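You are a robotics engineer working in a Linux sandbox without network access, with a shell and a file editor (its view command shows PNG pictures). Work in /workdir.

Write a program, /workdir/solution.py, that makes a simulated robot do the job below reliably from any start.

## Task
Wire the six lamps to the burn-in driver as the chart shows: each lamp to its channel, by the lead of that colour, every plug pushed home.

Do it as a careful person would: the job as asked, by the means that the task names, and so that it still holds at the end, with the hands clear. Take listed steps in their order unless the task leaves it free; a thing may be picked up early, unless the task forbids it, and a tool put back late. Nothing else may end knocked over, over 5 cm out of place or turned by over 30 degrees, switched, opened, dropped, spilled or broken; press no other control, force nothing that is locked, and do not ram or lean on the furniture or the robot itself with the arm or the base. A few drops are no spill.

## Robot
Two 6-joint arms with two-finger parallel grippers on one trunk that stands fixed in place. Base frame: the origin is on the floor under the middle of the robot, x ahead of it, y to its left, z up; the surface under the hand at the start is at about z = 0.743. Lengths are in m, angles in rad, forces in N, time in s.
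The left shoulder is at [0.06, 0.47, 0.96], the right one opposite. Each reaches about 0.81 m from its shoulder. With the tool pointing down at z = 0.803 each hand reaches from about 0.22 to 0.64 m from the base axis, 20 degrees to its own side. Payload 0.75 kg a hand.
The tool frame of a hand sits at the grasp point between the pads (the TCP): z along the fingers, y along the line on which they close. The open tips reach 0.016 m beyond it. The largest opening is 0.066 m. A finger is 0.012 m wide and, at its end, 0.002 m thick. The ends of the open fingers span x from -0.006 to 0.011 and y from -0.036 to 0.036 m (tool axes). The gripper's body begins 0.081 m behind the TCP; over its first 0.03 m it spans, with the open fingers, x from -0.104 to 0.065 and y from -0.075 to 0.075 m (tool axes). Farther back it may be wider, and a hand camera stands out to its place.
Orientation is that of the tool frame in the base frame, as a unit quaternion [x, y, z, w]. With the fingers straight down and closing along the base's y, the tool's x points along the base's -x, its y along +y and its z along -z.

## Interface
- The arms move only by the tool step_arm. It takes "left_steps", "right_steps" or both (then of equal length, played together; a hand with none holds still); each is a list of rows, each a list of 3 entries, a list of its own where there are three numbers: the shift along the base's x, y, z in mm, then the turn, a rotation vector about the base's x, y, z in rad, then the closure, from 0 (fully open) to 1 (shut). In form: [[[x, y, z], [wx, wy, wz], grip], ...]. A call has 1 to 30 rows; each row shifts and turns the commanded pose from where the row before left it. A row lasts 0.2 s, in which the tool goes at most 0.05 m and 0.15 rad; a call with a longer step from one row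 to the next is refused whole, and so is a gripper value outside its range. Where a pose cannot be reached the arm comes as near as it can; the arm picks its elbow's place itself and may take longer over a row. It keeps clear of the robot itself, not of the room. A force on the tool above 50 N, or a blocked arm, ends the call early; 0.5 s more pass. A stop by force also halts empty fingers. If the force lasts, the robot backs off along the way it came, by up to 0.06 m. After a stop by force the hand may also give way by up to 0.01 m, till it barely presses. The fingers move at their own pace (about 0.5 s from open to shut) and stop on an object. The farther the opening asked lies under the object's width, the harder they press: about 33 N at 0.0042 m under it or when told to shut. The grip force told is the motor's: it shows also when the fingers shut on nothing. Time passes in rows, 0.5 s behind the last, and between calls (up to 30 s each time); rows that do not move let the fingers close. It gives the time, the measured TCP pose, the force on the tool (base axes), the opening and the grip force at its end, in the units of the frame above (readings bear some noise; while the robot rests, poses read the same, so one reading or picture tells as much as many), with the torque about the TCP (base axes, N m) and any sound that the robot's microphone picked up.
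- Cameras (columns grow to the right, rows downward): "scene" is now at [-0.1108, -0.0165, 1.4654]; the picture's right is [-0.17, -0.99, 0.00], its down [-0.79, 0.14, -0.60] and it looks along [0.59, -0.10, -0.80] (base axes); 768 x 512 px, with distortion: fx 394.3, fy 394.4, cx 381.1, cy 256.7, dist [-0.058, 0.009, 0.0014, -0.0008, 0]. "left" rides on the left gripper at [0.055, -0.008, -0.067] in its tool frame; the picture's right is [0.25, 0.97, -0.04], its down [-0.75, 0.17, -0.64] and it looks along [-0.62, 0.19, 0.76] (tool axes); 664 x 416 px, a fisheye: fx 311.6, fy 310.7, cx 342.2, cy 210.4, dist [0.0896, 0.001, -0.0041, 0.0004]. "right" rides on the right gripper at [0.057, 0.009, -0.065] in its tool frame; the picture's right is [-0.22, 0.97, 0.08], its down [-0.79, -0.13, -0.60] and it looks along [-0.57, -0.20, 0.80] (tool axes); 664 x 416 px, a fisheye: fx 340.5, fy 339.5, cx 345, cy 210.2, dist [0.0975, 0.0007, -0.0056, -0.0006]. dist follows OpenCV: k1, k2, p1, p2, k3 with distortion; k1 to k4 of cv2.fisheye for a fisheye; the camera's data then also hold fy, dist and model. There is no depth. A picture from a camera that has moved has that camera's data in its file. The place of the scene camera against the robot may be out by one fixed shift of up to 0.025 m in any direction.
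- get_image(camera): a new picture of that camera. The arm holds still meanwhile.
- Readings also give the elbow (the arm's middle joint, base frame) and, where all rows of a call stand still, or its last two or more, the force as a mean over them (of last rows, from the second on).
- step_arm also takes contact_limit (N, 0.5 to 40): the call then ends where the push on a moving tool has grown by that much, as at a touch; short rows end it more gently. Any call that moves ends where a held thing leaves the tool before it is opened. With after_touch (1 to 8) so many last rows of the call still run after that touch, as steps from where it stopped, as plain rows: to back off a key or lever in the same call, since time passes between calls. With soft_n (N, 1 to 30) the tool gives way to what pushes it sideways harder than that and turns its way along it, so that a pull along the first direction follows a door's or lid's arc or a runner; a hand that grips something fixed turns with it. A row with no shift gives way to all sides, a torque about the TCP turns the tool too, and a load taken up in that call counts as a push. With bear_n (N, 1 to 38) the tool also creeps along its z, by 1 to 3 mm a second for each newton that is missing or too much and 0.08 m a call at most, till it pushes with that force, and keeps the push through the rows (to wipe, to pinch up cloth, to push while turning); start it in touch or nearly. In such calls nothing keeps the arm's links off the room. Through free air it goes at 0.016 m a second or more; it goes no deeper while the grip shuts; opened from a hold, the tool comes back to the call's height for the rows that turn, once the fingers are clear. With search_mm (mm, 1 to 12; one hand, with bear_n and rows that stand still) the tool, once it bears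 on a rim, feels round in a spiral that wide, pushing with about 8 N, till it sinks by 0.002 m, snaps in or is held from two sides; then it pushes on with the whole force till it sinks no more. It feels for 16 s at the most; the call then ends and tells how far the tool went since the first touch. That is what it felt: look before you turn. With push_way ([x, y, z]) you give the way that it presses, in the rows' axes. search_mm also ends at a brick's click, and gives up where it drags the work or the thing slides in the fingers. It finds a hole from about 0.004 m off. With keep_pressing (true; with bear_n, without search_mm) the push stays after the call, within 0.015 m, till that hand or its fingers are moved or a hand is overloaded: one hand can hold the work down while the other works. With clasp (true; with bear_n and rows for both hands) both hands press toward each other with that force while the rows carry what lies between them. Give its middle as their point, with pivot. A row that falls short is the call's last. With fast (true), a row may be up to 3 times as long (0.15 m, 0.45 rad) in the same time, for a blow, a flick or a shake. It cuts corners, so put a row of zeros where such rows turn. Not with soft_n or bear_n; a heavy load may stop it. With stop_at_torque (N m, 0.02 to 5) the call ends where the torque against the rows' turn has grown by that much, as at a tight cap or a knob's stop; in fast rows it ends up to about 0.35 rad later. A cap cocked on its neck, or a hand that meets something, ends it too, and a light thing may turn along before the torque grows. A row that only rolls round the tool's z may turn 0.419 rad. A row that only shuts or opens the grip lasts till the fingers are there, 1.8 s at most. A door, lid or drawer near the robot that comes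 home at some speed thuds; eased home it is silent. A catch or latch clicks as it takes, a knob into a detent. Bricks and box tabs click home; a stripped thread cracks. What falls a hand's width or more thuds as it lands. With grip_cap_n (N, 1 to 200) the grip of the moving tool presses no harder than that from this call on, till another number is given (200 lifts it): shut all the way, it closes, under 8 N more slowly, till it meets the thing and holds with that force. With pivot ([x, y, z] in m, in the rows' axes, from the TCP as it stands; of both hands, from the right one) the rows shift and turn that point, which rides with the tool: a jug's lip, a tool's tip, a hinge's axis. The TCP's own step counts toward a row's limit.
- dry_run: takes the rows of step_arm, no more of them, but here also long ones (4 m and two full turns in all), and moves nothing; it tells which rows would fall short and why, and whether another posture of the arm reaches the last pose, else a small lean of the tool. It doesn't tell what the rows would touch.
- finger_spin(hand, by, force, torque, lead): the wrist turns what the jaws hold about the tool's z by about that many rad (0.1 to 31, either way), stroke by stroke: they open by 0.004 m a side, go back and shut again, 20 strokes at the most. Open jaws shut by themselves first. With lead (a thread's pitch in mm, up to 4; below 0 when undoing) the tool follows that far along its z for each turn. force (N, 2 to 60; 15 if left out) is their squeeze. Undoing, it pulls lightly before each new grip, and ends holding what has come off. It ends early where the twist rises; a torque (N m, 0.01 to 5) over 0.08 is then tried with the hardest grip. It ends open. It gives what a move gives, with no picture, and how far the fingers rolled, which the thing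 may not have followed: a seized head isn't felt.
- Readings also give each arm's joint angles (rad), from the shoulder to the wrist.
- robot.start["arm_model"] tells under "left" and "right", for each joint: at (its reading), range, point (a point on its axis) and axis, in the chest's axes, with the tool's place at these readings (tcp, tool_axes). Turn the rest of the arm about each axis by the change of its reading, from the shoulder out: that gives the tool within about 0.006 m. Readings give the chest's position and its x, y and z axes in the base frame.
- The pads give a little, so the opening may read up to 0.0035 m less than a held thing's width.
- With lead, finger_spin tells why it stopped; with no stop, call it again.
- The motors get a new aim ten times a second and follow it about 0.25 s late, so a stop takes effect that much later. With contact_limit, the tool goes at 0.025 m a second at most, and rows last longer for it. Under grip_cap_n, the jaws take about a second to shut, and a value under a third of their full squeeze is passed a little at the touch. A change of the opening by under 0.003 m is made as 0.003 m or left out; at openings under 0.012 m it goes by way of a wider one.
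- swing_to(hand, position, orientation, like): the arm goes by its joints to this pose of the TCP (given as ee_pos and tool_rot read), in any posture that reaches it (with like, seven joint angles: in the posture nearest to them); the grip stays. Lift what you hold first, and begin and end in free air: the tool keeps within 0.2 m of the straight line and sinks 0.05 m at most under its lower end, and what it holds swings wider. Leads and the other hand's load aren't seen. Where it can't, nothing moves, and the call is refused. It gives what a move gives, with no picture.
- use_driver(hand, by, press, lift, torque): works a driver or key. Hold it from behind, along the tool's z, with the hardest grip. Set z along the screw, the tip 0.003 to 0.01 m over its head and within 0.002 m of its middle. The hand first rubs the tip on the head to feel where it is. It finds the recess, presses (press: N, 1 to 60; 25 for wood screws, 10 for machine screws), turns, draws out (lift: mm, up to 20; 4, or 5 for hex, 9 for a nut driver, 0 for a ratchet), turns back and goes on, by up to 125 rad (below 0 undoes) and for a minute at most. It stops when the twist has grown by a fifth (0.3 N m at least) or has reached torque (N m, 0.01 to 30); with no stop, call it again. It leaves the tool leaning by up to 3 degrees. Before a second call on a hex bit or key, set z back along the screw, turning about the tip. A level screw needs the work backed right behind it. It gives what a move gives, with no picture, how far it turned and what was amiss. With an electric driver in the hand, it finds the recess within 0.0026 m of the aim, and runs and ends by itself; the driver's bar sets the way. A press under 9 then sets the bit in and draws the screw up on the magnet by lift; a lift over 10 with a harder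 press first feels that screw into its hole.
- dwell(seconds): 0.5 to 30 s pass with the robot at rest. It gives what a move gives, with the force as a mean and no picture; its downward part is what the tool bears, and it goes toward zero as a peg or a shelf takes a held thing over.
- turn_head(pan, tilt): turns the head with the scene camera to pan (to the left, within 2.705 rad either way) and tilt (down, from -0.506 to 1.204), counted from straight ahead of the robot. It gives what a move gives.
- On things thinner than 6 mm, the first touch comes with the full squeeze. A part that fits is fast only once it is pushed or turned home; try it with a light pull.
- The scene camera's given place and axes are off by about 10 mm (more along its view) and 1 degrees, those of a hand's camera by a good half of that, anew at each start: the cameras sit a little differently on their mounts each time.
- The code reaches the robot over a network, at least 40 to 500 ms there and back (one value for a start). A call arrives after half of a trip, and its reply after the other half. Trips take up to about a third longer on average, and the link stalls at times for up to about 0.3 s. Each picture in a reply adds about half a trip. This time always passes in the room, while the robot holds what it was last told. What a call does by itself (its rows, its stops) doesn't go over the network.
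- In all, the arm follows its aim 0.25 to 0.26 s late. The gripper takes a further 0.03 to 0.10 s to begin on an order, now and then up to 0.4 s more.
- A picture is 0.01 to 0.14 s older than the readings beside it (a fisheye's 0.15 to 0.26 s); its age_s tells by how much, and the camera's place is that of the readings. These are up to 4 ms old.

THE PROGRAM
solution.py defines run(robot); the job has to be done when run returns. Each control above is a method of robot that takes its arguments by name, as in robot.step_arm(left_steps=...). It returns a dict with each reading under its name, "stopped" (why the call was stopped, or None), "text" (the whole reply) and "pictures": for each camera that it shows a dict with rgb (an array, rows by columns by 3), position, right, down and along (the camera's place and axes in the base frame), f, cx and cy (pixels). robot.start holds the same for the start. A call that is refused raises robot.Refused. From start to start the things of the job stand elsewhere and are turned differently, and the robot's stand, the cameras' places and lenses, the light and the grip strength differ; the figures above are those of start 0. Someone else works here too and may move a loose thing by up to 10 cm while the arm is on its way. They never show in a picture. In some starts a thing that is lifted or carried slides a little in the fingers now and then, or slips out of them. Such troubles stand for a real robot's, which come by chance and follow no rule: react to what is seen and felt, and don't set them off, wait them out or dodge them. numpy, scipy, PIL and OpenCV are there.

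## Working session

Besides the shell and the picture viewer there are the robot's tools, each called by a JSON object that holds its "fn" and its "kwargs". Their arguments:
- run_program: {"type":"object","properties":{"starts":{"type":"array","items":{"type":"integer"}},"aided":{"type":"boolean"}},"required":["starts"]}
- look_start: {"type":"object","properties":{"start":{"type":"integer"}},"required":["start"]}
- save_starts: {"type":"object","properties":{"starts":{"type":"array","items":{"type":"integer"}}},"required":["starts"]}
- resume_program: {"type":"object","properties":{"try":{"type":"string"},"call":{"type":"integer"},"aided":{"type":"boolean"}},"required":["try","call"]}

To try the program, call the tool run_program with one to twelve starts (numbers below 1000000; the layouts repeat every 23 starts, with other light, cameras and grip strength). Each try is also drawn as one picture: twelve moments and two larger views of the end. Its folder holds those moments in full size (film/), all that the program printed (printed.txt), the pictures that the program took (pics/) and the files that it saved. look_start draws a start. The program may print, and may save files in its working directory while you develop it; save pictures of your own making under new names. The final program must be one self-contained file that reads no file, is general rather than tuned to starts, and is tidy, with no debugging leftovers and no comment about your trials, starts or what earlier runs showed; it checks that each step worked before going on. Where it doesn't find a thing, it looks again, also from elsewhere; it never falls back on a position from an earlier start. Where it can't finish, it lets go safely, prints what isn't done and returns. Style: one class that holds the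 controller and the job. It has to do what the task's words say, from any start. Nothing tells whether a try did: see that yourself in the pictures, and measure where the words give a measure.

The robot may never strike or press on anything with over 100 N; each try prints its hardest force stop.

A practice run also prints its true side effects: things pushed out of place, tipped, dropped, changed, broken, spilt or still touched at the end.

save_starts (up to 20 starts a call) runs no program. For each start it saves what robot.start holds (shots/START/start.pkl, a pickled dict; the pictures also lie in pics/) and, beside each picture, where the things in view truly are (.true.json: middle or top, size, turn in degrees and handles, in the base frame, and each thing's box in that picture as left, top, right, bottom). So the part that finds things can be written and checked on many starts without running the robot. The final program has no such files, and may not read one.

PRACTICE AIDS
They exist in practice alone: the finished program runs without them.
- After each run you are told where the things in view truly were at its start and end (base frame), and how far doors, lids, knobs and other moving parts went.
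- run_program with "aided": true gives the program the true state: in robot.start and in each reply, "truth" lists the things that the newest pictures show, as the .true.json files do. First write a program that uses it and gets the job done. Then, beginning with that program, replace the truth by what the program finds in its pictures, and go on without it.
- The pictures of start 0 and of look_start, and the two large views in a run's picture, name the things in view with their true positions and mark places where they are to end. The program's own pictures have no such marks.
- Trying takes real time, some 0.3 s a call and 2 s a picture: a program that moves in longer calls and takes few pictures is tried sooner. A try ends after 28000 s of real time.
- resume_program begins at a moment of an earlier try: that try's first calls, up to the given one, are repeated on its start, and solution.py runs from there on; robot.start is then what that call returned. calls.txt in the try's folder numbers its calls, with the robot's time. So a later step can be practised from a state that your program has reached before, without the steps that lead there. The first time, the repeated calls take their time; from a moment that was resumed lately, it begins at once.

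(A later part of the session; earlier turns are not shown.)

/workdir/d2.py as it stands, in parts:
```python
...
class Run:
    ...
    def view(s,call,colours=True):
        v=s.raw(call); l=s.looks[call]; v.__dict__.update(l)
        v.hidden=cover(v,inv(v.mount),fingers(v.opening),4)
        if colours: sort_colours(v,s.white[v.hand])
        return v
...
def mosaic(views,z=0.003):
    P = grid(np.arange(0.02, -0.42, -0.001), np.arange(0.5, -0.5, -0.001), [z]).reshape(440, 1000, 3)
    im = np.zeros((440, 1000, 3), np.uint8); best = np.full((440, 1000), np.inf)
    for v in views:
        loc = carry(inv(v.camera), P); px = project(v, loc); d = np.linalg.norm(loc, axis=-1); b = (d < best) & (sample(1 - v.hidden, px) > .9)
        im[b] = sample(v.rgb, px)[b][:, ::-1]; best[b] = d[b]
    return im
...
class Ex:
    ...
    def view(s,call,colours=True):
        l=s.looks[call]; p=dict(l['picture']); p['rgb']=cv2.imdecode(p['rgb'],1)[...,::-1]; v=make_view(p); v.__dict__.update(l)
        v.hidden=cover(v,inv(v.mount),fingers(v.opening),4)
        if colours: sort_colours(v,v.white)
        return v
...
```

```bash
cd /workdir && cat src/p5_plug.py
```

```text
# ---------------------------------------------------------------- the leads

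def ramp(values, low, high):
    return np.clip((values - low) / (high - low), 0, 1)


def heading(angles):
    return np.stack([np.cos(angles), np.sin(angles), np.zeros_like(angles)], -1)


def yaw_of(matrix):
    return np.arctan2(matrix[..., 1, 0], matrix[..., 0, 0])


def yawed(places, yaws):
    return pose(places, np.asarray(yaws)[..., None] * [0, 0, 1])


def grid(*axes):
    """All combinations of the values, one to a row."""
    return np.stack(np.meshgrid(*axes, indexing="ij"), -1).reshape(-1, len(axes)).astype(float)


def bench_map(view, image):
    """An image of the view as seen from above: rows run from the rig's front to the robot, columns to the right."""
    return sample(image, plane_pixels(view, view.camera, [*MAP_CORNER, PLUG_HEIGHT], [0, -MAP_STEP, 0],
                                      [-MAP_STEP, 0, 0], MAP_SIZE))


def sort_colours(view, white):
    """Gives the view, for each lead colour, a soft mask and an image of how much of that colour's light there is."""
    def excess(origin):
        ways = np.float32(list(COLOURS.values())[:5]) - origin
        along = (rgb - total * origin) @ unit(ways).T
        return along, along / np.maximum(np.linalg.norm(ways, axis=1), 0.18) / (total + 0.1 * bench.sum())

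    rgb = cv2.GaussianBlur(view.rgb / np.float32(white), (0, 0), 0.6)
    on_bench = bench_map(view, np.dstack([rgb, 1 - view.hidden]))[::3, ::3].reshape(-1, 4)
    greenish = on_bench[(on_bench[:, 3] > 0.99) & (on_bench[:, 1] > 1.1 * on_bench[:, 0] + 3), :3]
    bench = np.median(greenish, 0) if len(greenish) else np.float32([80, 110, 108])
    total = rgb.sum(2, keepdims=True)
    (lights, from_bench), (_, from_grey) = excess(bench / bench.sum()), excess(np.float32(1 / 3))
    masks = ramp(from_bench, 0.25, 0.45) * ramp(from_grey, 0.1, 0.25) * (lights == lights.max(2, keepdims=True))
    tint = np.linalg.norm(rgb / (total + 1) - 1 / 3, axis=2) / max(np.linalg.norm(bench / bench.sum() - 1 / 3), 0.05)
    masks = np.float32(np.dstack([masks, ramp(tint, 0.75, 0.45) * ramp(rgb[..., 0] / bench[0], 0.65, 0.9)]))
    lights = np.float32(np.dstack([lights, rgb[..., 0] - rgb[..., 1] * bench[0] / bench[1]]))
    masks *= ramp(lights / (cv2.dilate(lights * masks, np.ones((5, 5))) + 1), 0.25, 0.5)  # takes off the glow
    view.masks, view.lights = (dict(zip(COLOURS, cv2.split(images))) for images in (masks, lights))
    view.lights["white"] = rgb[..., 0]
    view.bench = np.float32((rgb[..., 1] > 1.1 * rgb[..., 0] + 3) & (from_bench[..., 4] < 0.2))


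def plug_solids(size):
    """The body, a box with rounded edges, and the boot, a cone."""
    ways = unit(grid(*[[-27, -1, 1, 27]] * 3))
    body = np.sign(ways) * (PLUG_HALF - 0.0026) + 0.00265 * ways
    ring = heading(np.arange(16) * np.pi / 8)[:, ::-1]
    boot = np.vstack([0.00443 * ring - [PLUG_HALF[0], 0, 0], 0.00255 * ring + [BOOT_END, 0, 0]])
    return body * size, boot * size


def plug_outline(view, placed, size, count=60):
    """The outline of body and boot together, without the cable's end: own points, pixels and outward normals."""
    spacing = 0.08 / count * view.focal[0] / np.linalg.norm(placed[:3, 3])
    parts = [silhouette(view, placed, solid, spacing) for solid in plug_solids(size)]
    kept = []
    for (points, pixels, normals), (_, other, _) in zip(parts, parts[::-1]):
        other = np.float32(other)
        apart = np.array([cv2.pointPolygonTest(other, tuple(pixel), True) for pixel in pixels]) < -0.5 * spacing
        keep = apart & (points[:, 0] > (BOOT_END + 0.0003) * size)
        kept.append((points[keep], pixels[keep], normals[keep]))
    return [np.vstack(part) for part in zip(*kept)]


def match_plug(view, colour, plugs, shifts, size):
    """Of the plug poses, each tried with all the shifts, the one that the mask fits best, and how well (up to 1)."""
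    best = (-1, plugs[0])
    mask, to_camera = cv2.merge([view.masks[colour], 1 - view.hidden]), inv(view.camera)
    for plug in plugs:
        placed = to_camera @ plug
        points, _, normals = plug_outline(view, placed, size, 36)
        across = normals * max(0.0013 * view.focal[0] / np.linalg.norm(placed[:3, 3]), 0.9)
        pixels = project(view, carry(placed, points) + (shifts @ to_camera[:3, :3].T)[:, None]) + BLOOM * normals
        inner, outer = sample(mask, pixels - across), sample(mask, pixels + across)
        seen = inner[..., 1] * outer[..., 1]
        fits = (inner - outer)[..., 0]
        if view.slopes is not None:  # faint edges count too: in shade, in glare, or with the same colour behind
            fits = np.maximum(fits, np.sum(sample(view.slopes, pixels) * normals, -1) ** 2)
        scores = np.sum(fits * seen, 1) / np.maximum(seen.sum(1), 0.6 * len(points))
        if scores.max() > best[0]:
            best = (scores.max(), pose(shifts[np.argmax(scores)]) @ plug)
    return best


def fit_plug(view, colour, plug, spread, size):
    """Refines a plug's pose on its edges; spread is the doubt of the given pose, in the plug's own frame."""
    x, darkness, placed = np.zeros(6), -view.lights[colour], inv(view.camera) @ plug
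    per_mm = view.focal[0] / np.linalg.norm(placed[:3, 3]) / 1000
    for reach in np.maximum(np.array([2.5, 1.8, 1.2, 0.8, 0.6]) * per_mm, 1.5):
        points, pixels, normals = plug_outline(view, placed @ from_six(x), size)
        offsets, steepness = find_edges(darkness, pixels, normals, reach)
        found = pixels + (offsets[:, None] - BLOOM) * normals
        keep = (sample(1 - view.hidden, found) > 0.9) & (sample(view.masks[colour], found - normals) > 0.3)
        keep &= steepness > 0.3 * np.percentile(steepness, 80)
        if keep.sum() < 10:
            break

        def residuals(xs):
            return edge_errors(view, placed @ from_six(xs), points[keep], found[keep], normals[keep]) * 2 / reach

        x = solve(residuals, x, spread, soft=0.6, rounds=2)[0]
    score, plug = match_plug(view, colour, [plug @ from_six(x)], np.zeros((1, 3)), size)
    return SimpleNamespace(colour=colour, pose=plug, place=plug[:3, 3], score=score, eye=view.camera[:3, 3], socket=None)


def on_level(eye, place, height):
    """The point at this height on the line of sight through a place."""
    return eye + (place - eye) * (height - eye[2]) / (place[2] - eye[2])


def place_plug(view, colour, eye, place, yaws, pitch, shifts, size):
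    """The best fit of a plug that lies level, or that its lead tips onto its pin, about where an eye saw it."""
    spot = on_level(eye, place, (PLUG_HEIGHT + 0.011 * pitch) * size)
    turns = Rotation.from_euler("ZYX", grid(yaws, [pitch], [0, -0.5, 0.5] if pitch else [0]))
    shifts = shifts @ [[1, 0, 0], [0, 1, 0], (eye - spot) / (eye - spot)[2]]
    _, plug = match_plug(view, colour, pose(spot, turns.as_rotvec()), shifts, size)
    spread = [0.003, 0.003, 0.003, 0.15, 0.08, 0.2] if shifts[:, 2].any() else [0.003, 0.003, 0.001, 0.1, 0.04, 0.2]
    plug = fit_plug(view, colour, plug, spread + pitch * np.array([0, 0, 0, 0.3, 0.1, 0]), size)
    plug.score -= 0.1 * pitch
    return plug


def distinct(plugs):
    """The plugs without those that overlap an earlier one of their colour."""
    kept = []
    for plug in plugs:
        if all(np.linalg.norm((plug.place - other.place) @ other.pose[:3, :2] / PLUG_HALF[:2]) > 1.7
               for other in kept if other.colour == plug.colour):
            kept.append(plug)
    return kept


def find_plugs(view, colour, size, near, within):
    """The plugs of a colour that lie on the bench near a place, the best match first."""
    solid = np.uint8(bench_map(view, view.masks[colour] * (1 - view.hidden)) > 0.5)
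    depth = cv2.distanceTransform(cv2.morphologyEx(solid, cv2.MORPH_CLOSE, np.ones((3, 3))), cv2.DIST_L2, 5)
    row, column = np.int32((MAP_CORNER - near[:2]) / MAP_STEP)
    depth *= cv2.circle(np.zeros_like(depth), (column, row), int(within / MAP_STEP), 1, -1)
    depth *= cv2.morphologyEx(cv2.medianBlur(np.uint8(bench_map(view, view.bench)), 5), cv2.MORPH_CLOSE, np.ones((41, 41)))
    depth[:4] = 0
    shifts = grid(range(-5, 6), range(-5, 6), [0]) * 0.0015
    found = []
    for _ in range(16):
        _, thickness, _, (column, row) = cv2.minMaxLoc(depth)
        if thickness * MAP_STEP < 0.005:
            break
        cv2.circle(depth, (column, row), round(0.009 / MAP_STEP), 0, -1)
        spot = np.r_[MAP_CORNER - np.array([row, column]) * MAP_STEP, PLUG_HEIGHT * size]
        eye, yaws = view.camera[:3, 3], np.arange(24) * np.pi / 12
        level = place_plug(view, colour, eye, spot, yaws, 0, shifts, size)
        tipped = place_plug(view, colour, eye, spot, yaws, TIPPED, shifts, size) if 0.4 < level.score < 0.92 else level
        found.append(tipped if tipped.score > max(level.score + 0.02, 0.62) else level)
    return distinct(sorted((plug for plug in found if plug.score > 0.5), key=lambda plug: -plug.score))


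def mark_cables(view, plugs, size):
    """Gives the view an image of what shows of each colour besides these plugs."""
    rest = np.ones_like(view.hidden)
    for plug in plugs:
        placed = inv(view.camera) @ plug.pose
        pin = (CORNERS * [0.005, 0.0025, 0.0025] + [PIN_TIP - 0.005, 0, 0]) * size
        rest *= 1 - cover(view, placed, [*plug_solids(size), pin], int(1.5 + 0.3 / np.linalg.norm(placed[:3, 3])))
    view.cables = np.uint8(255 * cv2.GaussianBlur(cv2.merge(list(view.masks.values())), (0, 0), 0.8) * rest[..., None])


def cables_at(views, points):
    """How much of each colour the nearest view shows at the points; below zero where none sees them."""
    shown, nearest = np.full(points.shape[:-1] + (len(COLOURS),), -0.1), np.full(points.shape[:-1], np.inf)
    for view in views:
        local = carry(inv(view.camera), points)
        pixels, distance = project(view, local), np.linalg.norm(local, axis=-1)
        better = (distance < nearest) & (sample(1 - view.hidden, pixels) > 0.9)
        shown[better], nearest[better] = sample(view.cables, pixels)[better] / 255, distance[better]
    return shown


def follow_cable(views, colour, place, way, first_turn=0.7):
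    """Poses along a cable, CABLE_STEP apart, from a place and a way on; each points back to where it began."""
    own, poses, turns = list(COLOURS).index(colour), [], np.arange(-first_turn, first_turn + 0.01, 0.1)
    place, sure = np.r_[place[:2], CABLE_HEIGHT], 0
    while len(poses) < min(sure + 5, LEAD_LENGTH / CABLE_STEP):
        shown = cables_at(views, place + heading(way + turns)[:, None] * CABLE_STEP * np.c_[[0.5, 1, 1.5, 2]])
        fits = gaussian_filter1d(np.maximum(shown[..., own], 0.4 * shown.max(-1)).mean(1), 1.0, mode="nearest")
        best = np.argmax(fits - 0.05 * np.abs(turns))
        way += turns[best]
        place, turns = place + CABLE_STEP * heading(way), np.linspace(-0.9, 0.9, 19)
        poses.append(yawed(place, way + np.pi))
        sure = len(poses) if shown[best, 1, own] > 0.4 else sure
    return poses[:sure]


def cable_end(views, colour, known):
    """A stand-in for a plug that isn't seen, where its cable runs out farthest from the known places; or None."""
    shown = cables_at(views, BENCH)[:, list(COLOURS).index(colour)]
    start = BENCH[np.argmax(shown - np.linalg.norm((BENCH - BENCH.mean(0)) * [2, 0.5, 0], axis=1))]
    there = follow_cable(views, colour, start, 0.0, np.pi)
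    back = there and follow_cable(views, colour, start, yaw_of(there[0]))
    if len(there) + len(back) < 5:
        return None
    end = max(there[-1:] + back[-1:], key=lambda end: min((np.linalg.norm(end[:3, 3] - at) for at in known), default=0))
    plug = end @ yawed([BOOT_END, 0, 0], np.pi)
    return SimpleNamespace(colour=colour, pose=plug, place=plug[:3, 3], score=0, socket=None)


def refit_cable(view, colour, guess):
    """The pose of the piece of cable nearest to a guess, or None."""
    trials = grid([0], np.arange(-0.016, 0.0161, 0.0005), [0], np.linspace(-0.4, 0.4, 9))
    poses = guess @ yawed(trials[:, :3], trials[:, 3])
    probes = grid(np.linspace(-0.008, 0.008, 5), [-0.005, -0.0015, 0.0015, 0.005], [0])
    shown = cables_at([view], carry(poses, probes))[..., list(COLOURS).index(colour)]
    fits = shown @ np.where(np.abs(probes[:, 1]) < 0.003, 0.1, -0.05) - 10 * np.abs(trials[:, 1])
    return poses[np.argmax(fits)] if fits.max() > 0.4 else None


def lead_across(view, plug, colours, size):
    """Whether a lead of one of the colours lies across the pin of the held plug; poses are in the tool frame."""
    probes = grid(np.arange(0.015, 0.0225, 0.001), np.linspace(-0.008, 0.008, 17), [PLUG_HEIGHT]) * size
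    pixels = project(view, carry(inv(view.camera) @ plug, probes)).reshape(-1, 17, 2)
    seen = sample(1 - cover(view, inv(view.camera), fingers(view.opening, [FINGER_END]), 1), pixels)
    shares = [np.sum(sample(view.masks[colour], pixels) * seen, 1) / np.maximum(seen.sum(1), 2) for colour in colours]
    return any(np.minimum(share[1:], share[:-1]).max() > 0.6 for share in shares)


def unrolled(plug):
    """A plug's pose without its turn about the pin."""
    turn = Rotation.from_euler("ZY", [yaw_of(plug), -np.arcsin(plug[2, 0])])
    return pose(plug[:3, 3], turn.as_rotvec())


def grip_table(alongs, ends, yaws, rolls, leans, widths, above=0.001, depth=0.0055, gap=GAP):
    """Poses of the tool about what it grips, the fingertips at most depth below that, and how awkward each is.

    The widths are the least and the largest opening at which the fingers hold the right thing.
    """
    along, end, yaw, roll, lean = grid(alongs, ends, yaws, rolls, leans).T
    poses = stance_pose(np.c_[along, np.zeros((len(along), 2)), end + yaw, roll, lean])
    lowest = carry(poses, np.vstack(fingers(gap, [FINGER_END])))[..., 2].min(1)
    poses[:, 2, 3] += np.maximum(-depth - lowest, above)
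    costs = np.abs(np.c_[along - alongs[0], end, yaw, roll, lean - leans[0]]) @ [25, 0.05, 0.8, 1.2, 1]
    return SimpleNamespace(poses=poses, costs=costs, leans=lean, widths=widths, gap=gap)


BENCH = grid(np.arange(-0.34, -0.01, 0.003), np.arange(-0.48, 0.48, 0.0035), [CABLE_HEIGHT])
FIRM_LEANS, SOCKET_ROLLS, SQUARELY = (0.38, 0.47, 0.56), (0, -0.25, 0.25, -0.45, 0.45), (0.0107, 0.0132)
FIRM_GRIPS = grip_table([-0.002, -0.007, 0.002], [0], [0], [0, -0.2, 0.2], FIRM_LEANS, SQUARELY)
SOCKET_GRIPS = grip_table([-0.003], [0], [0], SOCKET_ROLLS, [0.38], SQUARELY, above=-0.002, depth=0.02)
BOOT_GRIPS = grip_table([-0.021], [0], [0], SOCKET_ROLLS, [0.38], (0.002, 0.0132), above=-0.003, depth=0.02)
BODY_GRIPS = grip_table([-0.002, -0.009, 0.007], [0, np.pi], [0, -0.3, 0.3], [0, -0.2, 0.2, -0.35, 0.35],
                        [0.3, 0.1, -0.1, 0.5], (0.005, 0.019))
CABLE_GRIPS = grip_table([0], [0, np.pi], [0, -0.35, 0.35, -0.65, 0.65], [0, -0.15, 0.15], [0.25, 0.05, -0.15, 0.45],
                         (0.0006, 0.0039), depth=CABLE_HEIGHT, gap=0.017)


def clutter(views, colour, plugged, others, tools, gap):
    """For a stack of tool poses: how surely the fingers would land on, or close round, something else (0 to 1).

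    Leads of the plugged colours hang in the air near the rig, so there they are looked for above the bench, too.
    """
    probes = grid([-0.003, 0.0037, 0.0105], np.array([-1, -0.75, -0.35, 0.35, 0.75, 1]) * (gap / 2 + 0.0015), [0.014])
    points = carry(tools, probes)
    shown = cables_at(views, points)
    shown[(np.abs(probes[:, 1]) < 0.008) | (points[:, 6:7, 2] > 0.0105), list(COLOURS).index(colour)] = 0
    blocked = np.maximum(ramp(shown.max((1, 2)), 0.35, 0.85), ramp(plug_distance(others, points).min(1), 0.003, 0))
    rise = SOCKET_HEIGHT * ramp(points[..., :1], -0.16, -0.05) * [0, 0, 1]
    above = cables_at(views, np.hstack([points + share * rise for share in (0.25, 0.5, 0.75)]))
    above *= [other in plugged and other != colour for other in COLOURS]
    return np.maximum(blocked, 0.45 * ramp(above.sum(2).mean(1), 0, 0.06))


def plug_distance(plugs, points):
    """How far the points are from the nearest of the plugs, as seen from above."""
    distance = np.full(points.shape[:-1], np.inf)
    for plug in plugs:
        outside = np.abs(carry(inv(unrolled(plug.pose)), points)[..., :2]) - [0.021, PLUG_HALF[1]]
        distance = np.minimum(distance, np.linalg.norm(np.maximum(outside, 0), axis=-1))
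    return distance
```

```bash
cd /workdir && cat src/p2_geom.py src/p4_arm.py && cat d2.py ex.py lg.py t35.py ed.py chk.py
```

```text
# ---------------------------------------------------------------- poses, cameras and fitting

def pose(shift=(0, 0, 0), turn=(0, 0, 0)):
    """Homogeneous matrices from shifts and rotation vectors."""
    shift, turn = np.broadcast_arrays(np.asarray(shift, float), np.asarray(turn, float))
    out = np.zeros(shift.shape[:-1] + (4, 4))
    out[..., :3, :3] = Rotation.from_rotvec(turn.reshape(-1, 3).copy()).as_matrix().reshape(shift.shape + (3,))
    out[..., :3, 3] = shift
    out[..., 3, 3] = 1
    return out


def from_six(six):
    return pose(six[..., :3], six[..., 3:6])


def to_six(matrix):
    turn = Rotation.from_matrix(matrix[..., :3, :3].reshape(-1, 3, 3)).as_rotvec()
    return np.concatenate([matrix[..., :3, 3], turn.reshape(matrix.shape[:-2] + (3,))], -1)


def inv(matrix):
    return np.linalg.inv(matrix)


def carry(matrix, points):
    """Points (n x 3) through one pose or a stack of poses."""
    return points @ np.swapaxes(matrix[..., :3, :3], -1, -2) + matrix[..., None, :3, 3]


def unit(vectors):
    return vectors / (np.linalg.norm(vectors, axis=-1, keepdims=True) + 1e-12)


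def make_view(picture):
    """A picture with its lens, and the camera's pose in the base frame as the robot tells it."""
    axes = Rotation.from_matrix(np.array([picture["right"], picture["down"], picture["along"]], float).T)
    rgb = np.asarray(picture["rgb"], np.float32)
    return SimpleNamespace(rgb=rgb, grey=cv2.GaussianBlur(rgb.mean(2), (0, 0), 0.6),
                           focal=np.array([picture["f"], picture.get("fy", picture["f"])], float),
                           centre=np.array([picture["cx"], picture["cy"]], float),
                           dist=np.r_[picture.get("dist", []), np.zeros(5)], fisheye=picture.get("model") == "fisheye",
                           told=pose(picture["position"], axes.as_rotvec()), slopes=None)


def project(view, points):
    """Pixels of points given in the camera's frame."""
    k = view.dist
    if view.fisheye:
        radius = np.hypot(points[..., 0], points[..., 1]) + 1e-12
        angle = np.minimum(np.arctan2(radius, points[..., 2]), 1.5)
        sq = angle * angle
        flat = points[..., :2] * (angle * (1 + sq * (k[0] + sq * (k[1] + sq * (k[2] + sq * k[3])))) / radius)[..., None]
    else:
        x, y = (np.clip(points[..., i] / np.maximum(points[..., 2], 1e-3), -2, 2) for i in (0, 1))
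        sq = x * x + y * y
        gain = 1 + sq * (k[0] + sq * (k[1] + sq * k[4]))
        flat = np.stack([x * gain + 2 * k[2] * x * y + k[3] * (sq + 2 * x * x),
                         y * gain + 2 * k[3] * x * y + k[2] * (sq + 2 * y * y)], -1)
    return flat * view.focal + view.centre


def in_picture(view, pixels, margin=3):
    return np.all((pixels >= margin) & (pixels <= np.array(view.grey.shape[::-1]) - 1 - margin), -1)


def sample(image, pixels):
    """Interpolated values of an image; zero outside it."""
    grid = np.asarray(pixels, np.float32).reshape(-1, pixels.shape[-2], 2)
    return cv2.remap(image, grid, None, cv2.INTER_LINEAR).reshape(pixels.shape[:-1] + image.shape[2:])


def plane_pixels(view, camera, corner, right, down, size):
    """Pixels of a grid of size (columns, rows) that lies in a plane."""
    columns, rows = np.meshgrid(np.arange(size[0]), np.arange(size[1]))
    points = np.asarray(corner) + columns[..., None] * np.asarray(right) + rows[..., None] * np.asarray(down)
    return project(view, carry(inv(camera), points))


def slopes(image, blur, faint):
    """For each pixel, the way in which the image rises: of length one, or less where the rise is faint."""
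    smooth = cv2.GaussianBlur(image, (0, 0), blur)
    slope = np.dstack([cv2.Sobel(smooth, cv2.CV_32F, 1, 0), cv2.Sobel(smooth, cv2.CV_32F, 0, 1)])
    return slope / np.sqrt(np.sum(slope ** 2, -1, keepdims=True) + faint ** 2)


def find_edges(image, pixels, normals, reach):
    """Along each normal: the offset and the steepness of the rise in the image nearest to the pixel."""
    steps = np.arange(-reach - 1.5, reach + 1.6, 0.5)
    line = pixels[:, None] + steps[:, None] * normals[:, None]
    aside = (normals[:, ::-1] * [1, -1])[:, None]
    profile = (sample(image, line - aside) + sample(image, line) + sample(image, line + aside)) / 3
    slope = 2 * gaussian_filter1d(profile, 1.0, axis=1, order=1, mode="nearest")
    crest = (slope >= np.roll(slope, 1, 1)) & (slope >= np.roll(slope, -1, 1)) & (np.abs(steps) <= reach)
    best = np.clip(np.argmax(slope * crest * np.exp(-(steps / reach) ** 2), 1), 1, len(steps) - 2)
    each = np.arange(len(pixels))
    before, top, after = (slope[each, best + i] for i in (-1, 0, 1))
    between = np.clip(0.5 * (before - after) / np.minimum(before - 2 * top + after, -1e-9), -1, 1)
    return steps[best] + 0.5 * between, top * crest[each, best]


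def solve(residuals, start, spread, centre=0.0, rounds=3, soft=2.0):
    """Robust Gauss-Newton fit with a Gaussian prior. residuals takes a stack of parameter vectors.

    Returns the parameters, the information that the data gave on them, and the residuals.
    """
    x, spread = np.array(start, float), np.asarray(spread, float)
    probes = np.vstack([np.zeros(len(x)), 1e-6 * np.eye(len(x))])
    for _ in range(rounds):
        values = residuals(x + probes)
        slopes = (values[1:] - values[0]) / 1e-6
        weighted = slopes / (1 + (values[0] / soft) ** 2)
        information = weighted @ slopes.T
        x -= np.linalg.solve(information + np.diag(spread ** -2), weighted @ values[0] + (x - centre) / spread ** 2)
    return x, information, residuals(x[None])[0]


def silhouette(view, placed, vertices, spacing=3.0):
    """The outline of a convex solid posed in the camera's frame: its own points, their pixels and outward normals."""
    local = carry(placed, vertices)
    ahead = unit(unit(local).mean(0))
    across = np.linalg.svd(ahead[None])[2][1:]
    flat = local @ across.T / np.maximum(local @ ahead, 1e-3)[:, None]
    hull = cv2.convexHull(np.float32(1000 * flat), returnPoints=False)[:, 0]
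    corners = vertices[np.r_[hull, hull[0]]]
    run = np.r_[0, np.cumsum(np.linalg.norm(np.diff(project(view, carry(placed, corners)), axis=0), axis=1))]
    at = np.linspace(0, run[-1], max(int(run[-1] / spacing), 8), endpoint=False)
    points = np.stack([np.interp(at, run, column) for column in corners.T], 1)
    pixels = project(view, carry(placed, points))
    normals = unit(np.roll(pixels, -1, 0) - np.roll(pixels, 1, 0))[:, ::-1] * [1, -1]
    return points, pixels, normals * np.sign(np.sum(normals * (pixels - pixels.mean(0))))


def cover(view, placed, solids, grow=0):
    """A picture that is one where the solids are, and so many pixels round them."""
    mask = np.zeros(view.grey.shape, np.float32)
    for solid in solids:
        outline = [np.int32(np.round(silhouette(view, placed, solid)[1]))]
        cv2.fillPoly(mask, outline, 1)
        if grow:
            cv2.polylines(mask, outline, True, 1, 2 * grow)
    return mask


def edge_errors(view, placed, points, found, normals):
    """How far, across the edges, the points lie in the picture from where the edges were found."""
    return np.sum((project(view, carry(placed, points)) - found) * normals, -1)


# ---------------------------------------------------------------- the arms

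JOINTS = [0, 1, 3, 4, 5, 6]


def make_chain(start, hand):
    """The joint axes and the tool's pose of one arm in the base frame."""
    model = start["arm_model"][hand]
    chest = pose(start["chest position"], Rotation.from_matrix(np.array(start["chest axes"], float).T).as_rotvec())
    tool = pose(model["tcp"], Rotation.from_matrix(np.array(model["tool_axes"], float).T).as_rotvec())
    return SimpleNamespace(at=np.array(model["at"])[JOINTS], limits=np.array(model["range"])[JOINTS], tool=chest @ tool,
                           points=carry(chest, np.array(model["point"])[JOINTS]),
                           axes=unit(np.array(model["axis"])[JOINTS]) @ chest[:3, :3].T)


def link_moves(chain, joints):
    """How each link has moved from the chain's reference posture."""
    turns = pose(turn=chain.axes * (joints - chain.at)[..., None])
    turns[..., :3, 3] = chain.points - (turns[..., :3, :3] @ chain.points[..., None])[..., 0]
    for i in range(1, 6):
        turns[..., i, :, :] = turns[..., i - 1, :, :] @ turns[..., i, :, :]
    return turns


def forward(chain, joints):
    return link_moves(chain, joints)[..., 5, :, :] @ chain.tool


def gravity_levers(chain, joints):
    """For each joint, the lever of the hand's weight about it."""
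    moves = link_moves(chain, joints)
    points = (moves[..., :3, :3] @ chain.points[..., None])[..., 0] + moves[..., :3, 3]
    axes = (moves[..., :3, :3] @ chain.axes[..., None])[..., 0]
    return -np.cross(axes, points[..., 5:, :] - points)[..., 2]


def inverse(model, target, joints):
    """Joint angles near the given ones at which model(joints) is the target, or None."""
    joints = np.array(joints, float)
    probes = np.vstack([np.zeros(6), 1e-5 * np.eye(6)])
    for _ in range(40):
        errors = to_six(inv(target) @ model(joints + probes)) * [1, 1, 1, 0.2, 0.2, 0.2]
        if np.abs(errors[0]).max() < 1e-5:
            return joints
        slopes = (errors[1:] - errors[0]) / 1e-5
        step = np.linalg.solve(slopes @ slopes.T + 1e-6 * np.eye(6), slopes @ errors[0])
        joints -= step * min(1, 0.4 / np.abs(step).max())
    return None


def stance_pose(stance):
    """The tool's pose for a stance: the pinch point, the way the plug would point, the hand's roll and its lean."""
    stance = np.asarray(stance, float)
    turn = Rotation.from_euler("ZXY", stance[..., 3:] * [1, 1, -1] + [0, 0, np.pi])
    return pose(stance[..., :3], turn.as_rotvec()) @ pose(-PINCH)


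def raised(stance, height):
    return np.asarray(stance, float) + [0, 0, height, 0, 0, 0]


def wrapped(angle):
    return (angle + np.pi) % (2 * np.pi) - np.pi


def closure(opening):
    return float(np.clip(1 - opening / 0.066, 0, 1))


def fingers(opening, parts=(FINGER_END, FINGER_BULK)):
    return [(part + [0, opening / 2, 0]) * [1, side, 1] for side in (1, -1) for part in parts]


def hand_points(mount):
    """Points all over the hand, with its fingers at the working gap."""
    between = [((part[:, None] + part) / 2)[np.triu_indices(len(part))] for part in fingers(GAP)]
    return np.vstack([*between, HAND_BODY, carry(mount, CAMERA_BODY)])


def meets_deck(points):
    return np.any((points[..., 0] < DECK_FRONT) & (points[..., 2] < DECK_TOP), -1)


def fit_mount(views, told):
    """The camera's pose in the tool frame, from the fingers' outlines at several openings, and the share that fits."""
    def outline(view, mount, above):
        parts = [silhouette(view, inv(mount), end) for end in fingers(view.opening, [FINGER_END])]
        points, pixels, normals = (np.vstack(part) for part in zip(*parts))
        keep = (points[:, 2] > above) & in_picture(view, pixels, 12)
        return points[keep], pixels[keep], normals[keep]

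    shifts = np.mgrid[-14:15, -14:15, -22:23:2].reshape(3, -1).T / 1000
    scores = np.zeros(len(shifts))
    for view in views:
        points, _, normals = outline(view, told, -0.005)
        slope = slopes(view.rgb[..., 1], 2, 20)
        for some in np.array_split(np.arange(len(shifts)), 20):
            rise = np.sum(sample(slope, project(view, carry(inv(told), points) - shifts[some, None])) * normals, -1)
            scores[some] += np.mean(np.maximum(rise, 0) ** 3, 1)
    x = np.r_[shifts[np.argmax(scores)], 0, 0, 0]
    for reach in (8, 5, 3, 2, 2):
        edges = []
        for view in views:
            points, pixels, normals = outline(view, told @ from_six(x), -0.022)
            offsets, steepness = find_edges(cv2.GaussianBlur(view.rgb[..., 1], (0, 0), 0.7), pixels, normals, reach)
            seen = steepness > 4
            edges.append((view, points[seen], (pixels + offsets[:, None] * normals)[seen], normals[seen]))

        def residuals(xs):
            return np.hstack([edge_errors(view, inv(told @ from_six(xs)), *rest) for view, *rest in edges]) * 2 / reach

        x, _, rest = solve(residuals, x, [0.004, 0.004, 0.007, 0.007, 0.007, 0.007], soft=0.7)
    mount = told @ from_six(x)
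    return mount, np.sum(np.abs(rest) < 0.7) / sum(len(outline(view, mount, -0.022)[0]) for view in views)
from sol import *
import pickle,json,time,sys,glob,re
np.set_printoptions(precision=1,suppress=True,linewidth=200)
def u8(rgb,g=1): return np.ascontiguousarray((255*(np.clip(rgb,0,255)/255)**g).astype(np.uint8)[...,::-1])
def stream(path):
    f=open(path,'rb'); out=[]
    while True:
        try: out.append(pickle.load(f))
        except (EOFError,pickle.UnpicklingError): return out
def toolpose(s,h): return pose(s[h+'_ee_pos'],Rotation.from_quat(s[h+'_tool_rot']).as_rotvec())
class Fake:
    def __init__(s,start): s.start=start
class Run:
    def __init__(s,name):
        s.name=name; s.L=stream(f'runs/{name}/rec.pkl'); s.looks={l['call']:l for l in stream(f'runs/{name}/looks.pkl')}
        s.white={}; s.mount={}
        for l in s.looks.values():
            s.mount[l['hand']]=l['mount']
            if l['white'] is not None: s.white[l['hand']]=l['white']
        s.numbers=l['numbers']; s.size=s.numbers[4]
    def raw(s,call):
        name,k,r=s.L[call]; p=dict(r['pictures'][k['camera']]); p['rgb']=cv2.imdecode(p['rgb'],1)[...,::-1]; return make_view(p)
    def view(s,call,colours=True):
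        v=s.raw(call); l=s.looks[call]; v.__dict__.update(l)
        v.hidden=cover(v,inv(v.mount),fingers(v.opening),4)
        if colours: sort_colours(v,s.white[v.hand])
        return v
    def job(s,call):
        """the controller as it was after that call"""
        j=Wiring(Fake(s.L[0][2])); j.note=print
        n=max(i for i in range(call+1) if 'left_ee_pos' in s.L[i][2]); j.take_readings(s.L[n][2])
        l=s.looks[max(c for c in s.looks if c<=call)]; j.numbers=l['numbers']; j.home=set(l['home'])
        j.chart=dict(zip("ABCDEF235164", ["red", "blue", "yellow", "green", "white", "orange"] * 2))
        for a in j.arms:
            a.mount=s.mount[a.name]; a.points=hand_points(a.mount); a.white=s.white[a.name]; a.parked=a.name!=l['hand']
        for a in j.arms: j.learn_reach(a)
        return j
def flip(im): return np.ascontiguousarray(im[::-1,::-1])
def tile(ims,cols,path='v/a.png',k=1):
    h=max(i.shape[0] for i in ims); w=max(i.shape[1] for i in ims)
    ims=[cv2.copyMakeBorder(np.uint8(i),0,h-i.shape[0],0,w-i.shape[1],cv2.BORDER_CONSTANT) for i in ims]
    ims+= [0*ims[0]]*(-len(ims)%cols)
    im=np.vstack([np.hstack(ims[i:i+cols]) for i in range(0,len(ims),cols)])
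    cv2.imwrite(path,cv2.resize(im,None,fx=k,fy=k,interpolation=cv2.INTER_AREA if k<1 else cv2.INTER_CUBIC))
def shot(r,c,g=1):
    v=r.raw(c); im=u8(v.rgb,g); im=flip(im) if c in r.looks else im
    cv2.putText(im,str(c),(5,20),0,.7,(255,255,255),2); return im
def mosaic(views,z=0.003):
    P = grid(np.arange(0.02, -0.42, -0.001), np.arange(0.5, -0.5, -0.001), [z]).reshape(440, 1000, 3)
    im = np.zeros((440, 1000, 3), np.uint8); best = np.full((440, 1000), np.inf)
    for v in views:
        loc = carry(inv(v.camera), P); px = project(v, loc); d = np.linalg.norm(loc, axis=-1); b = (d < best) & (sample(1 - v.hidden, px) > .9)
        im[b] = sample(v.rgb, px)[b][:, ::-1]; best[b] = d[b]
    return im
if __name__=='__main__':
    r=Run(sys.argv[1]); cs=[int(a) for a in sys.argv[4:]]
    tile([shot(r,c) for c in cs],int(sys.argv[2]),k=float(sys.argv[3]))
PAL=np.float32([[0,0,255],[0,140,255],[0,255,255],[0,220,0],[255,80,0],[255,255,255]])
def labels(v): return flip(np.uint8(np.clip(np.dstack([v.masks[c] for c in COLOURS])@PAL,0,255)*(1-v.hidden[...,None])+60*v.hidden[...,None]))
def around(r,c,P,w=60,k=3,g=0.7):
    v=r.view(c,False); p=project(v,carry(inv(v.camera),np.array([P],float)))[0]
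    im=flip(cv2.resize(cv2.getRectSubPix(u8(v.rgb,g),(2*w,2*w),tuple(map(float,p))),None,fx=k,fy=k,interpolation=cv2.INTER_CUBIC))
    cv2.putText(im,str(c),(5,20),0,.7,(255,255,255),2); return im
def calls(r,pat): return [int(l.split()[0]) for l in open(f'runs/{r.name}/out.txt') if re.search(pat,l)]
class Ex:
    def __init__(s,name):
        s.name=name; s.looks=pickle.load(open(f'ex/{name}.pkl','rb')); s.size=s.looks[max(s.looks)]['numbers'][4]; s.lines=open(f'runs/{name}/out.txt').read().split('\n')
    def view(s,call,colours=True):
        l=s.looks[call]; p=dict(l['picture']); p['rgb']=cv2.imdecode(p['rgb'],1)[...,::-1]; v=make_view(p); v.__dict__.update(l)
        v.hidden=cover(v,inv(v.mount),fingers(v.opening),4)
        if colours: sort_colours(v,v.white)
        return v
def exs(pat='*'): return (Ex(p[3:-4]) for p in sorted(glob.glob(f'ex/{pat}.pkl')))
def crop(v,P,plugs=(),size=1,w=60,k=2,g=1,text=''):
    p=project(v,carry(inv(v.camera),np.array([P],float)))[0]
    im=cv2.resize(cv2.getRectSubPix(u8(v.rgb,g),(2*w,2*w),tuple(map(float,p))),None,fx=k,fy=k,interpolation=cv2.INTER_CUBIC)
    for T,col in zip(plugs,[(255,0,255),(255,255,0),(0,0,0)]):
        for q in plug_outline(v,inv(v.camera)@T,size)[1]: cv2.circle(im,tuple(np.int32((q-p+w)*k)),1,col,-1)
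    im=flip(im); cv2.putText(im,text,(2,12),0,.42,(0,0,0),3); cv2.putText(im,text,(2,12),0,.42,(255,255,255),1); return im
# extracts the looks (with jpg) of given kinds into small files for quick replay
from d2 import *
import os
os.makedirs('ex',exist_ok=True)
for p in sorted(sum([glob.glob('runs/'+a) for a in sys.argv[1:]],[])):
    r=Run(p[5:]); out={}
    for c,l in r.looks.items():
        name,k,q=r.L[c]; out[c]=dict(l,picture=q['pictures'][k['camera']],white=r.white.get(l['hand']))
    pickle.dump(out,open('ex/'+p[5:]+'.pkl','wb'))
import sys,re,glob
# compact one-line-per-job view; -f: only troubled jobs
only='-f' in sys.argv
for pat in [a for a in sys.argv[1:] if a[0]!='-']:
  for f in sorted(glob.glob(f'runs/{pat}/out.txt')):
    print('==',f.split('/')[1]); cur=None; out=[]; miss=''
    for l in open(f):
        t=l.split()
        if len(t)<2: continue
        k=t[1]; br=re.findall(r'\[([^\]]*)\]',l); v=[b.split() for b in br]
        if k=='plugs': miss+=t[-1]
        elif k=='JOB':
            cur=[f"{t[0]} {t[2][0]} {t[3]} {t[4][0]} a{t[5]} c{t[6]} t{t[7]} ({v[0][0]},{v[0][1]},{v[0][3]})"+(f">({v[1][0]},{v[1][1]})" if len(v)>1 else '')+(' MISS'+miss if miss!='0' else '')]; out.append(cur); miss=''
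        elif cur is None:
            if k not in('mount','sightings') or not only: print(l.strip()[:150])
        elif k=='refit':
            if float(t[2])<0.7 or abs(float(t[3]))>0.25 or t[4]=='True': cur.append(f'refit{t[2]}/{t[3]}'+('flip' if t[4]=='True' else ''))
        elif k=='blocked':
            b=min(map(float,v[0]))
            if b>0.3: cur.append(f'blk{b}')
        elif k=='shut': cur.append('s%.1f'%(1000*float(t[2])))
        elif k=='held':
            if max(float(t[2]),float(t[3]))<0.5 or float(t[3])>float(t[2])+.1 or float(v[0][2])>3.5: cur.append(f'held{t[2]}/{t[3]}[{v[0][0]},{v[0][2]},{v[0][5]}]{t[-1]}')
        elif k=='pin': cur.append(f'pin[{",".join(v[0])}]r{t[-3]}/{t[-1]}')
        elif k=='push': cur.append(f'{t[3]}/{t[4]}'+('*' if t[5]=='True' else ''))
        elif k=='seat': cur.append(f'seat{t[2]}/{t[3]}')
        elif k=='inspect':
            if abs(float(v[0][0]))>1.5 or float(t[3])<0.5 or t[-1]!='True' or not any(c.startswith('i') for c in cur[1:]): cur.append(f'i{t[2]}:{t[3]}[{v[0][0]},{v[0][2]}]'+('' if t[-1]=='True' else 'blind'))
        elif k=='AGAIN': cur.append(f'AGAIN[{",".join(v[0])}]')
        elif k=='CALL': cur.append(t[0]+(':STOP' if 'stopped' in l else ':REACH' if 'reach' in l else ':'+' '.join(t[2:])[:40].upper()))
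        elif k in ('FAILED','DRAPED'): cur.append(k)
        else: out.append([l.strip()[:150],'END'])
    for c in out:
        s=' '.join(c)
        if not only or re.search('[A-Z]{3}',s): print(s.removesuffix(' END'))
from d2 import *
r=Run(sys.argv[1]); lo,hi=int(sys.argv[2]),int(sys.argv[3]); j=r.job(lo)
for n in range(lo,hi+1):
    name,k,rep=r.L[n]
    if name!='step_arm': continue
    j.take_readings(rep)
    for a in j.arms:
        rows=k.get(a.name+'_steps')
        if rows:
            print(n,a.name[0],len(rows),(j.stance(a)*1000).round(),a.opening,rep[a.name+'_contact_force'],rep.get('heard') or '')
            if rep['stopped']: print(np.array([x[0] for x in rows]).T.round(),rep['text'][:300])
def sub(path,old,new,count=1):
    path='src/'+path; s=open(path).read(); assert old in s,(path,old); open(path,'w').write(s.replace(old,new,count))
def cut(path,start,end,new):
    path='src/'+path; s=open(path).read(); a=s.index(start); b=s.index(end,a) if end else len(s); open(path,'w').write(s[:a]+new+s[b:])
# lists attribute names that are read but never written anywhere
import ast,sys,builtins
t=ast.parse(open(sys.argv[1]).read()); w=set(); r={}
for n in ast.walk(t):
    if isinstance(n,ast.Attribute):
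        if isinstance(n.ctx,ast.Store): w.add(n.attr)
        else:
            b=n
            while isinstance(b,ast.Attribute): b=b.value
            if not(isinstance(b,ast.Name) and b.id in('np','cv2','Rotation')): r.setdefault(n.attr,n.lineno)
    if isinstance(n,ast.Call) and getattr(n.func,'id','')=='SimpleNamespace': w|={k.arg for k in n.keywords}
    if isinstance(n,ast.FunctionDef): w.add(n.name)
print('read only',sorted(set(r)-w)); 
names={n.id for n in ast.walk(t) if isinstance(n,ast.Name) and isinstance(n.ctx,ast.Load)}
print('never read',sorted(w-set(r)-names), sorted({n.id for n in ast.walk(t) if isinstance(n,ast.Name) and isinstance(n.ctx,ast.Store)}-names))
print('job.',sorted({n.attr for n in ast.walk(t) if isinstance(n,ast.Attribute) and getattr(n.value,'id','')=='job'}))
for f in ast.walk(t):
    if isinstance(f,ast.FunctionDef):
        s={n.id for n in ast.walk(f) if isinstance(n,ast.Name) and isinstance(n.ctx,ast.Store)}|{a.arg for a in f.args.args}; l={n.id for n in ast.walk(f) if isinstance(n,ast.Name) and isinstance(n.ctx,ast.Load)}
        if s-l-{'_','self'}: print('unused in',f.name,s-l-{'_','self'})
import symtable
def walk(tab,top):
    for s in tab.get_symbols():
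        if s.is_global() and s.is_referenced() and s.get_name() not in top and not hasattr(builtins,s.get_name()): print('UNDEFINED',tab.get_name(),s.get_name())
    for c in tab.get_children(): walk(c,top)
tab=symtable.symtable(open(sys.argv[1]).read(),'x','exec'); walk(tab,{s.get_name() for s in tab.get_symbols() if s.is_assigned() or s.is_imported() or s.is_namespace()})
```

```bash
cd /workdir && python3 lg.py '018_start72' | tail -22; tail -8 runs/018_start72/out.txt; cat t59.py
```

```text
== 018_start72
11 mount 0.93
21 sightings [np.int64(223), np.int64(106), np.int64(211), np.int64(273), np.int64(106)]
29 mount 0.92
39 sightings [np.int64(234), np.int64(123), np.int64(190), np.int64(241), np.int64(123)]
52 r white N a0.105 c-1.5 t0.5 (-62,-193,-1229)>(-257,-143) s2.9
82 l red A a0.0 c-0.56 t0.5 (-92,82,-968) s11.3 pin[-0.4,-0.4,-1.1]r-0.0/0.438 1.0/10 3.0/15 4.5/18 7.1/29* seat8.4/32 iA:1.0[-0.4,-0.1]
122 l red 2 a0.0 c0.46 t0.5 (-133,25,-1186) s11.5 pin[0.3,-0.6,0.1]r-0.4/0.521 1.8/15 3.3/26 4.9/33 8.0/34* seat9.4/39 i2:1.0[0.0,-0.1]
163 r white E a0.0 c0.56 t0.5 (-193,-87,774) s11.3 pin[0.4,0.3,-0.5]r0.0/0.438 2.0/19 3.8/17 5.1/28 8.5/28* seat9.8/35 iE:0.99[-0.4,-0.1]
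203 l yellow C a0.0 c0.47 t0.5 (-230,192,-1349) s11.5 pin[0.4,1.2,0.3]r-0.0/0.489 1.5/23 3.2/24 4.7/31 7.1/33 9.6/41* seat9.6/34 iC:1.0[-0.2,-0.1]
244 r white 6 a0.0 c0.73 t0.5 (-202,-149,2417) s11.5 pin[0.3,1.4,0.1]r0.2/0.518 1.8/22 3.2/23 6.2/26 9.1/39* seat9.8/42 i6:1.0[-0.1,-0.1]
286 l blue B a0.0 c1.22 t0.66 (-272,2,-1404) MISS1 s11.3 pin[0.4,-0.5,0.1]r-0.0/0.455 2.1/19 3.9/26 5.2/30 8.7/30* seat9.6/38 iB:1.0[-0.4,-0.1]
326 l blue 3 a0.0 c1.09 t0.5 (-277,59,-1852) MISS1 s11.3 pin[-0.3,0.1,-1.0]r-0.4/0.523 2.2/25 3.8/26 5.7/22 9.1/29* seat10.4/37 i3:1.0[0.1,-0.1]
368 r orange N a0.0 c1.97 t0.5 (-248,-136,1319)>(-226,-95) MISS1 s11.5
393 r orange F a0.0 c0.06 t0.5 (-232,-119,-226) MISS1 s11.5 pin[0.8,-0.9,0.1]r0.0/0.406 1.8/16 3.3/21 5.0/23 7.4/21 9.6/28* seat9.6/30 iF:1.0[-0.3,-0.1]
435 r orange 4 a0.0 c0.63 t0.55 (-204,-101,1234) MISS1 s11.3 pin[-0.4,0.2,-0.8]r0.5/0.527 1.0/22 3.0/25 5.6/34 8.3/33* seat8.5/44 i4:1.0[-0.2,-0.0]
476 l yellow N a0.034 c2.34 t0.5 (-206,192,-1757)>(-257,-23) MISS2 s2.2
504 r yellow 5 a0.0 c0.2 t0.5 (-235,-43,-1036) MISS2 s11.3 pin[-0.2,0.2,0.4]r0.4/0.522 1.8/11 2.6/17 4.1/30 6.7/31 9.2/32* seat9.3/40 i5:1.0[-0.1,-0.1]
580 END ['1', 'D'] 0 3
real 1300 cpu 119 MB 262
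524    push 20 9.2 32 True
525    seat 9.3 40
532 inspect 5 1.0 [-0.1 -0.0 -0.1] True
545 plugs missing 2
562 plugs missing 2
579 plugs missing 2
580 END ['1', 'D'] 0 3
real 1300 cpu 119 MB 262
# first surveys + refits of all plug jobs, with the tipped hypothesis
from t58 import *
from multiprocessing import Pool
def refit(view,colour,plug,yaw,size):
    shifts = grid(range(-8, 9), range(-8, 9), [-3, 0, 3, 8, 14]) * 0.0015
    yaws, was = yaw + np.linspace(-0.45, 0.45, 7), -np.arcsin(plug.pose[2, 0])
    fits = [(place_plug(view, colour, plug.eye, plug.place, yaws + np.pi * flipped, pitch, shifts, size),
             flipped, 0.15 * flipped + 0.1 * abs(pitch - was)) for flipped in (False, True) for pitch in (0, was if was > 0.4 else TIPPED)]
    return max(fits, key=lambda fit: fit[0].score - fit[2])[0]
def one(n):
    r=Ex(n); out=[]; cnt=0; prev=0
    for j in jobs(r):
        if j.along or not j.refits or j.call>1600: continue
        P=j.stance[:3]
        sv=sorted([c for c in r.looks if j.call-18<c<=j.call and r.looks[c]['sighting'] is None],key=lambda c:np.linalg.norm(r.looks[c]['camera'][:3,3]-P))[:2]
        ps=[p for c in sv for p in find_plugs(r.view(c),j.colour,r.size,P,0.025)]
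        if not ps: out.append(f'{n} {j.call} none'); continue
        p=min(ps,key=lambda p:np.linalg.norm(p.place-p.eye)-p.score); seq=[p]
        for c,_ in j.refits: seq.append(refit(r.view(c),j.colour,seq[-1],yaw_of(seq[-1].pose),r.size))
        cnt+=1
        if any(abs(q.pose[2,0])>0.25 or q.score<0.55 for q in seq):
            out.append(f'{n} {j.call} {j.colour} '+' '.join('%.2f(p%.2f y%.1f z%.0f)'%(q.score,-np.arcsin(q.pose[2,0]),yaw_of(q.pose),q.place[2]*1000) for q in seq)+' old '+str([s for _,s in j.refits])+(' held '+re.findall(r'\[([^\]]*)\]',j.held)[0].split()[5] if j.held else ''))
    return out,cnt
if __name__=='__main__':
    t=time.time(); N=0
    for out,cnt in Pool(2).map(one,[p[3:-4] for p in sorted(glob.glob('ex/015*'))]):
        N+=cnt
        for o in out: print(o[9:])
    print(N,time.time()-t)
```

```bash
cd /workdir && export OMP_NUM_THREADS=1 OPENBLAS_NUM_THREADS=1 && cat > t64.py <<'E'
from d2 import *
r=Ex('018_start72')
cs=[c for c in r.looks if 533<=c<=579]; print(cs)
vs=[r.view(c) for c in cs]
m=mosaic(vs)
cv2.imwrite('v/a.png',m)
E
python3 t64.py
```

```text
[534, 536, 538, 541, 543, 545, 547, 549, 551, 553, 556, 558, 560, 562, 564, 566, 568, 570, 573, 575, 577, 579]
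```

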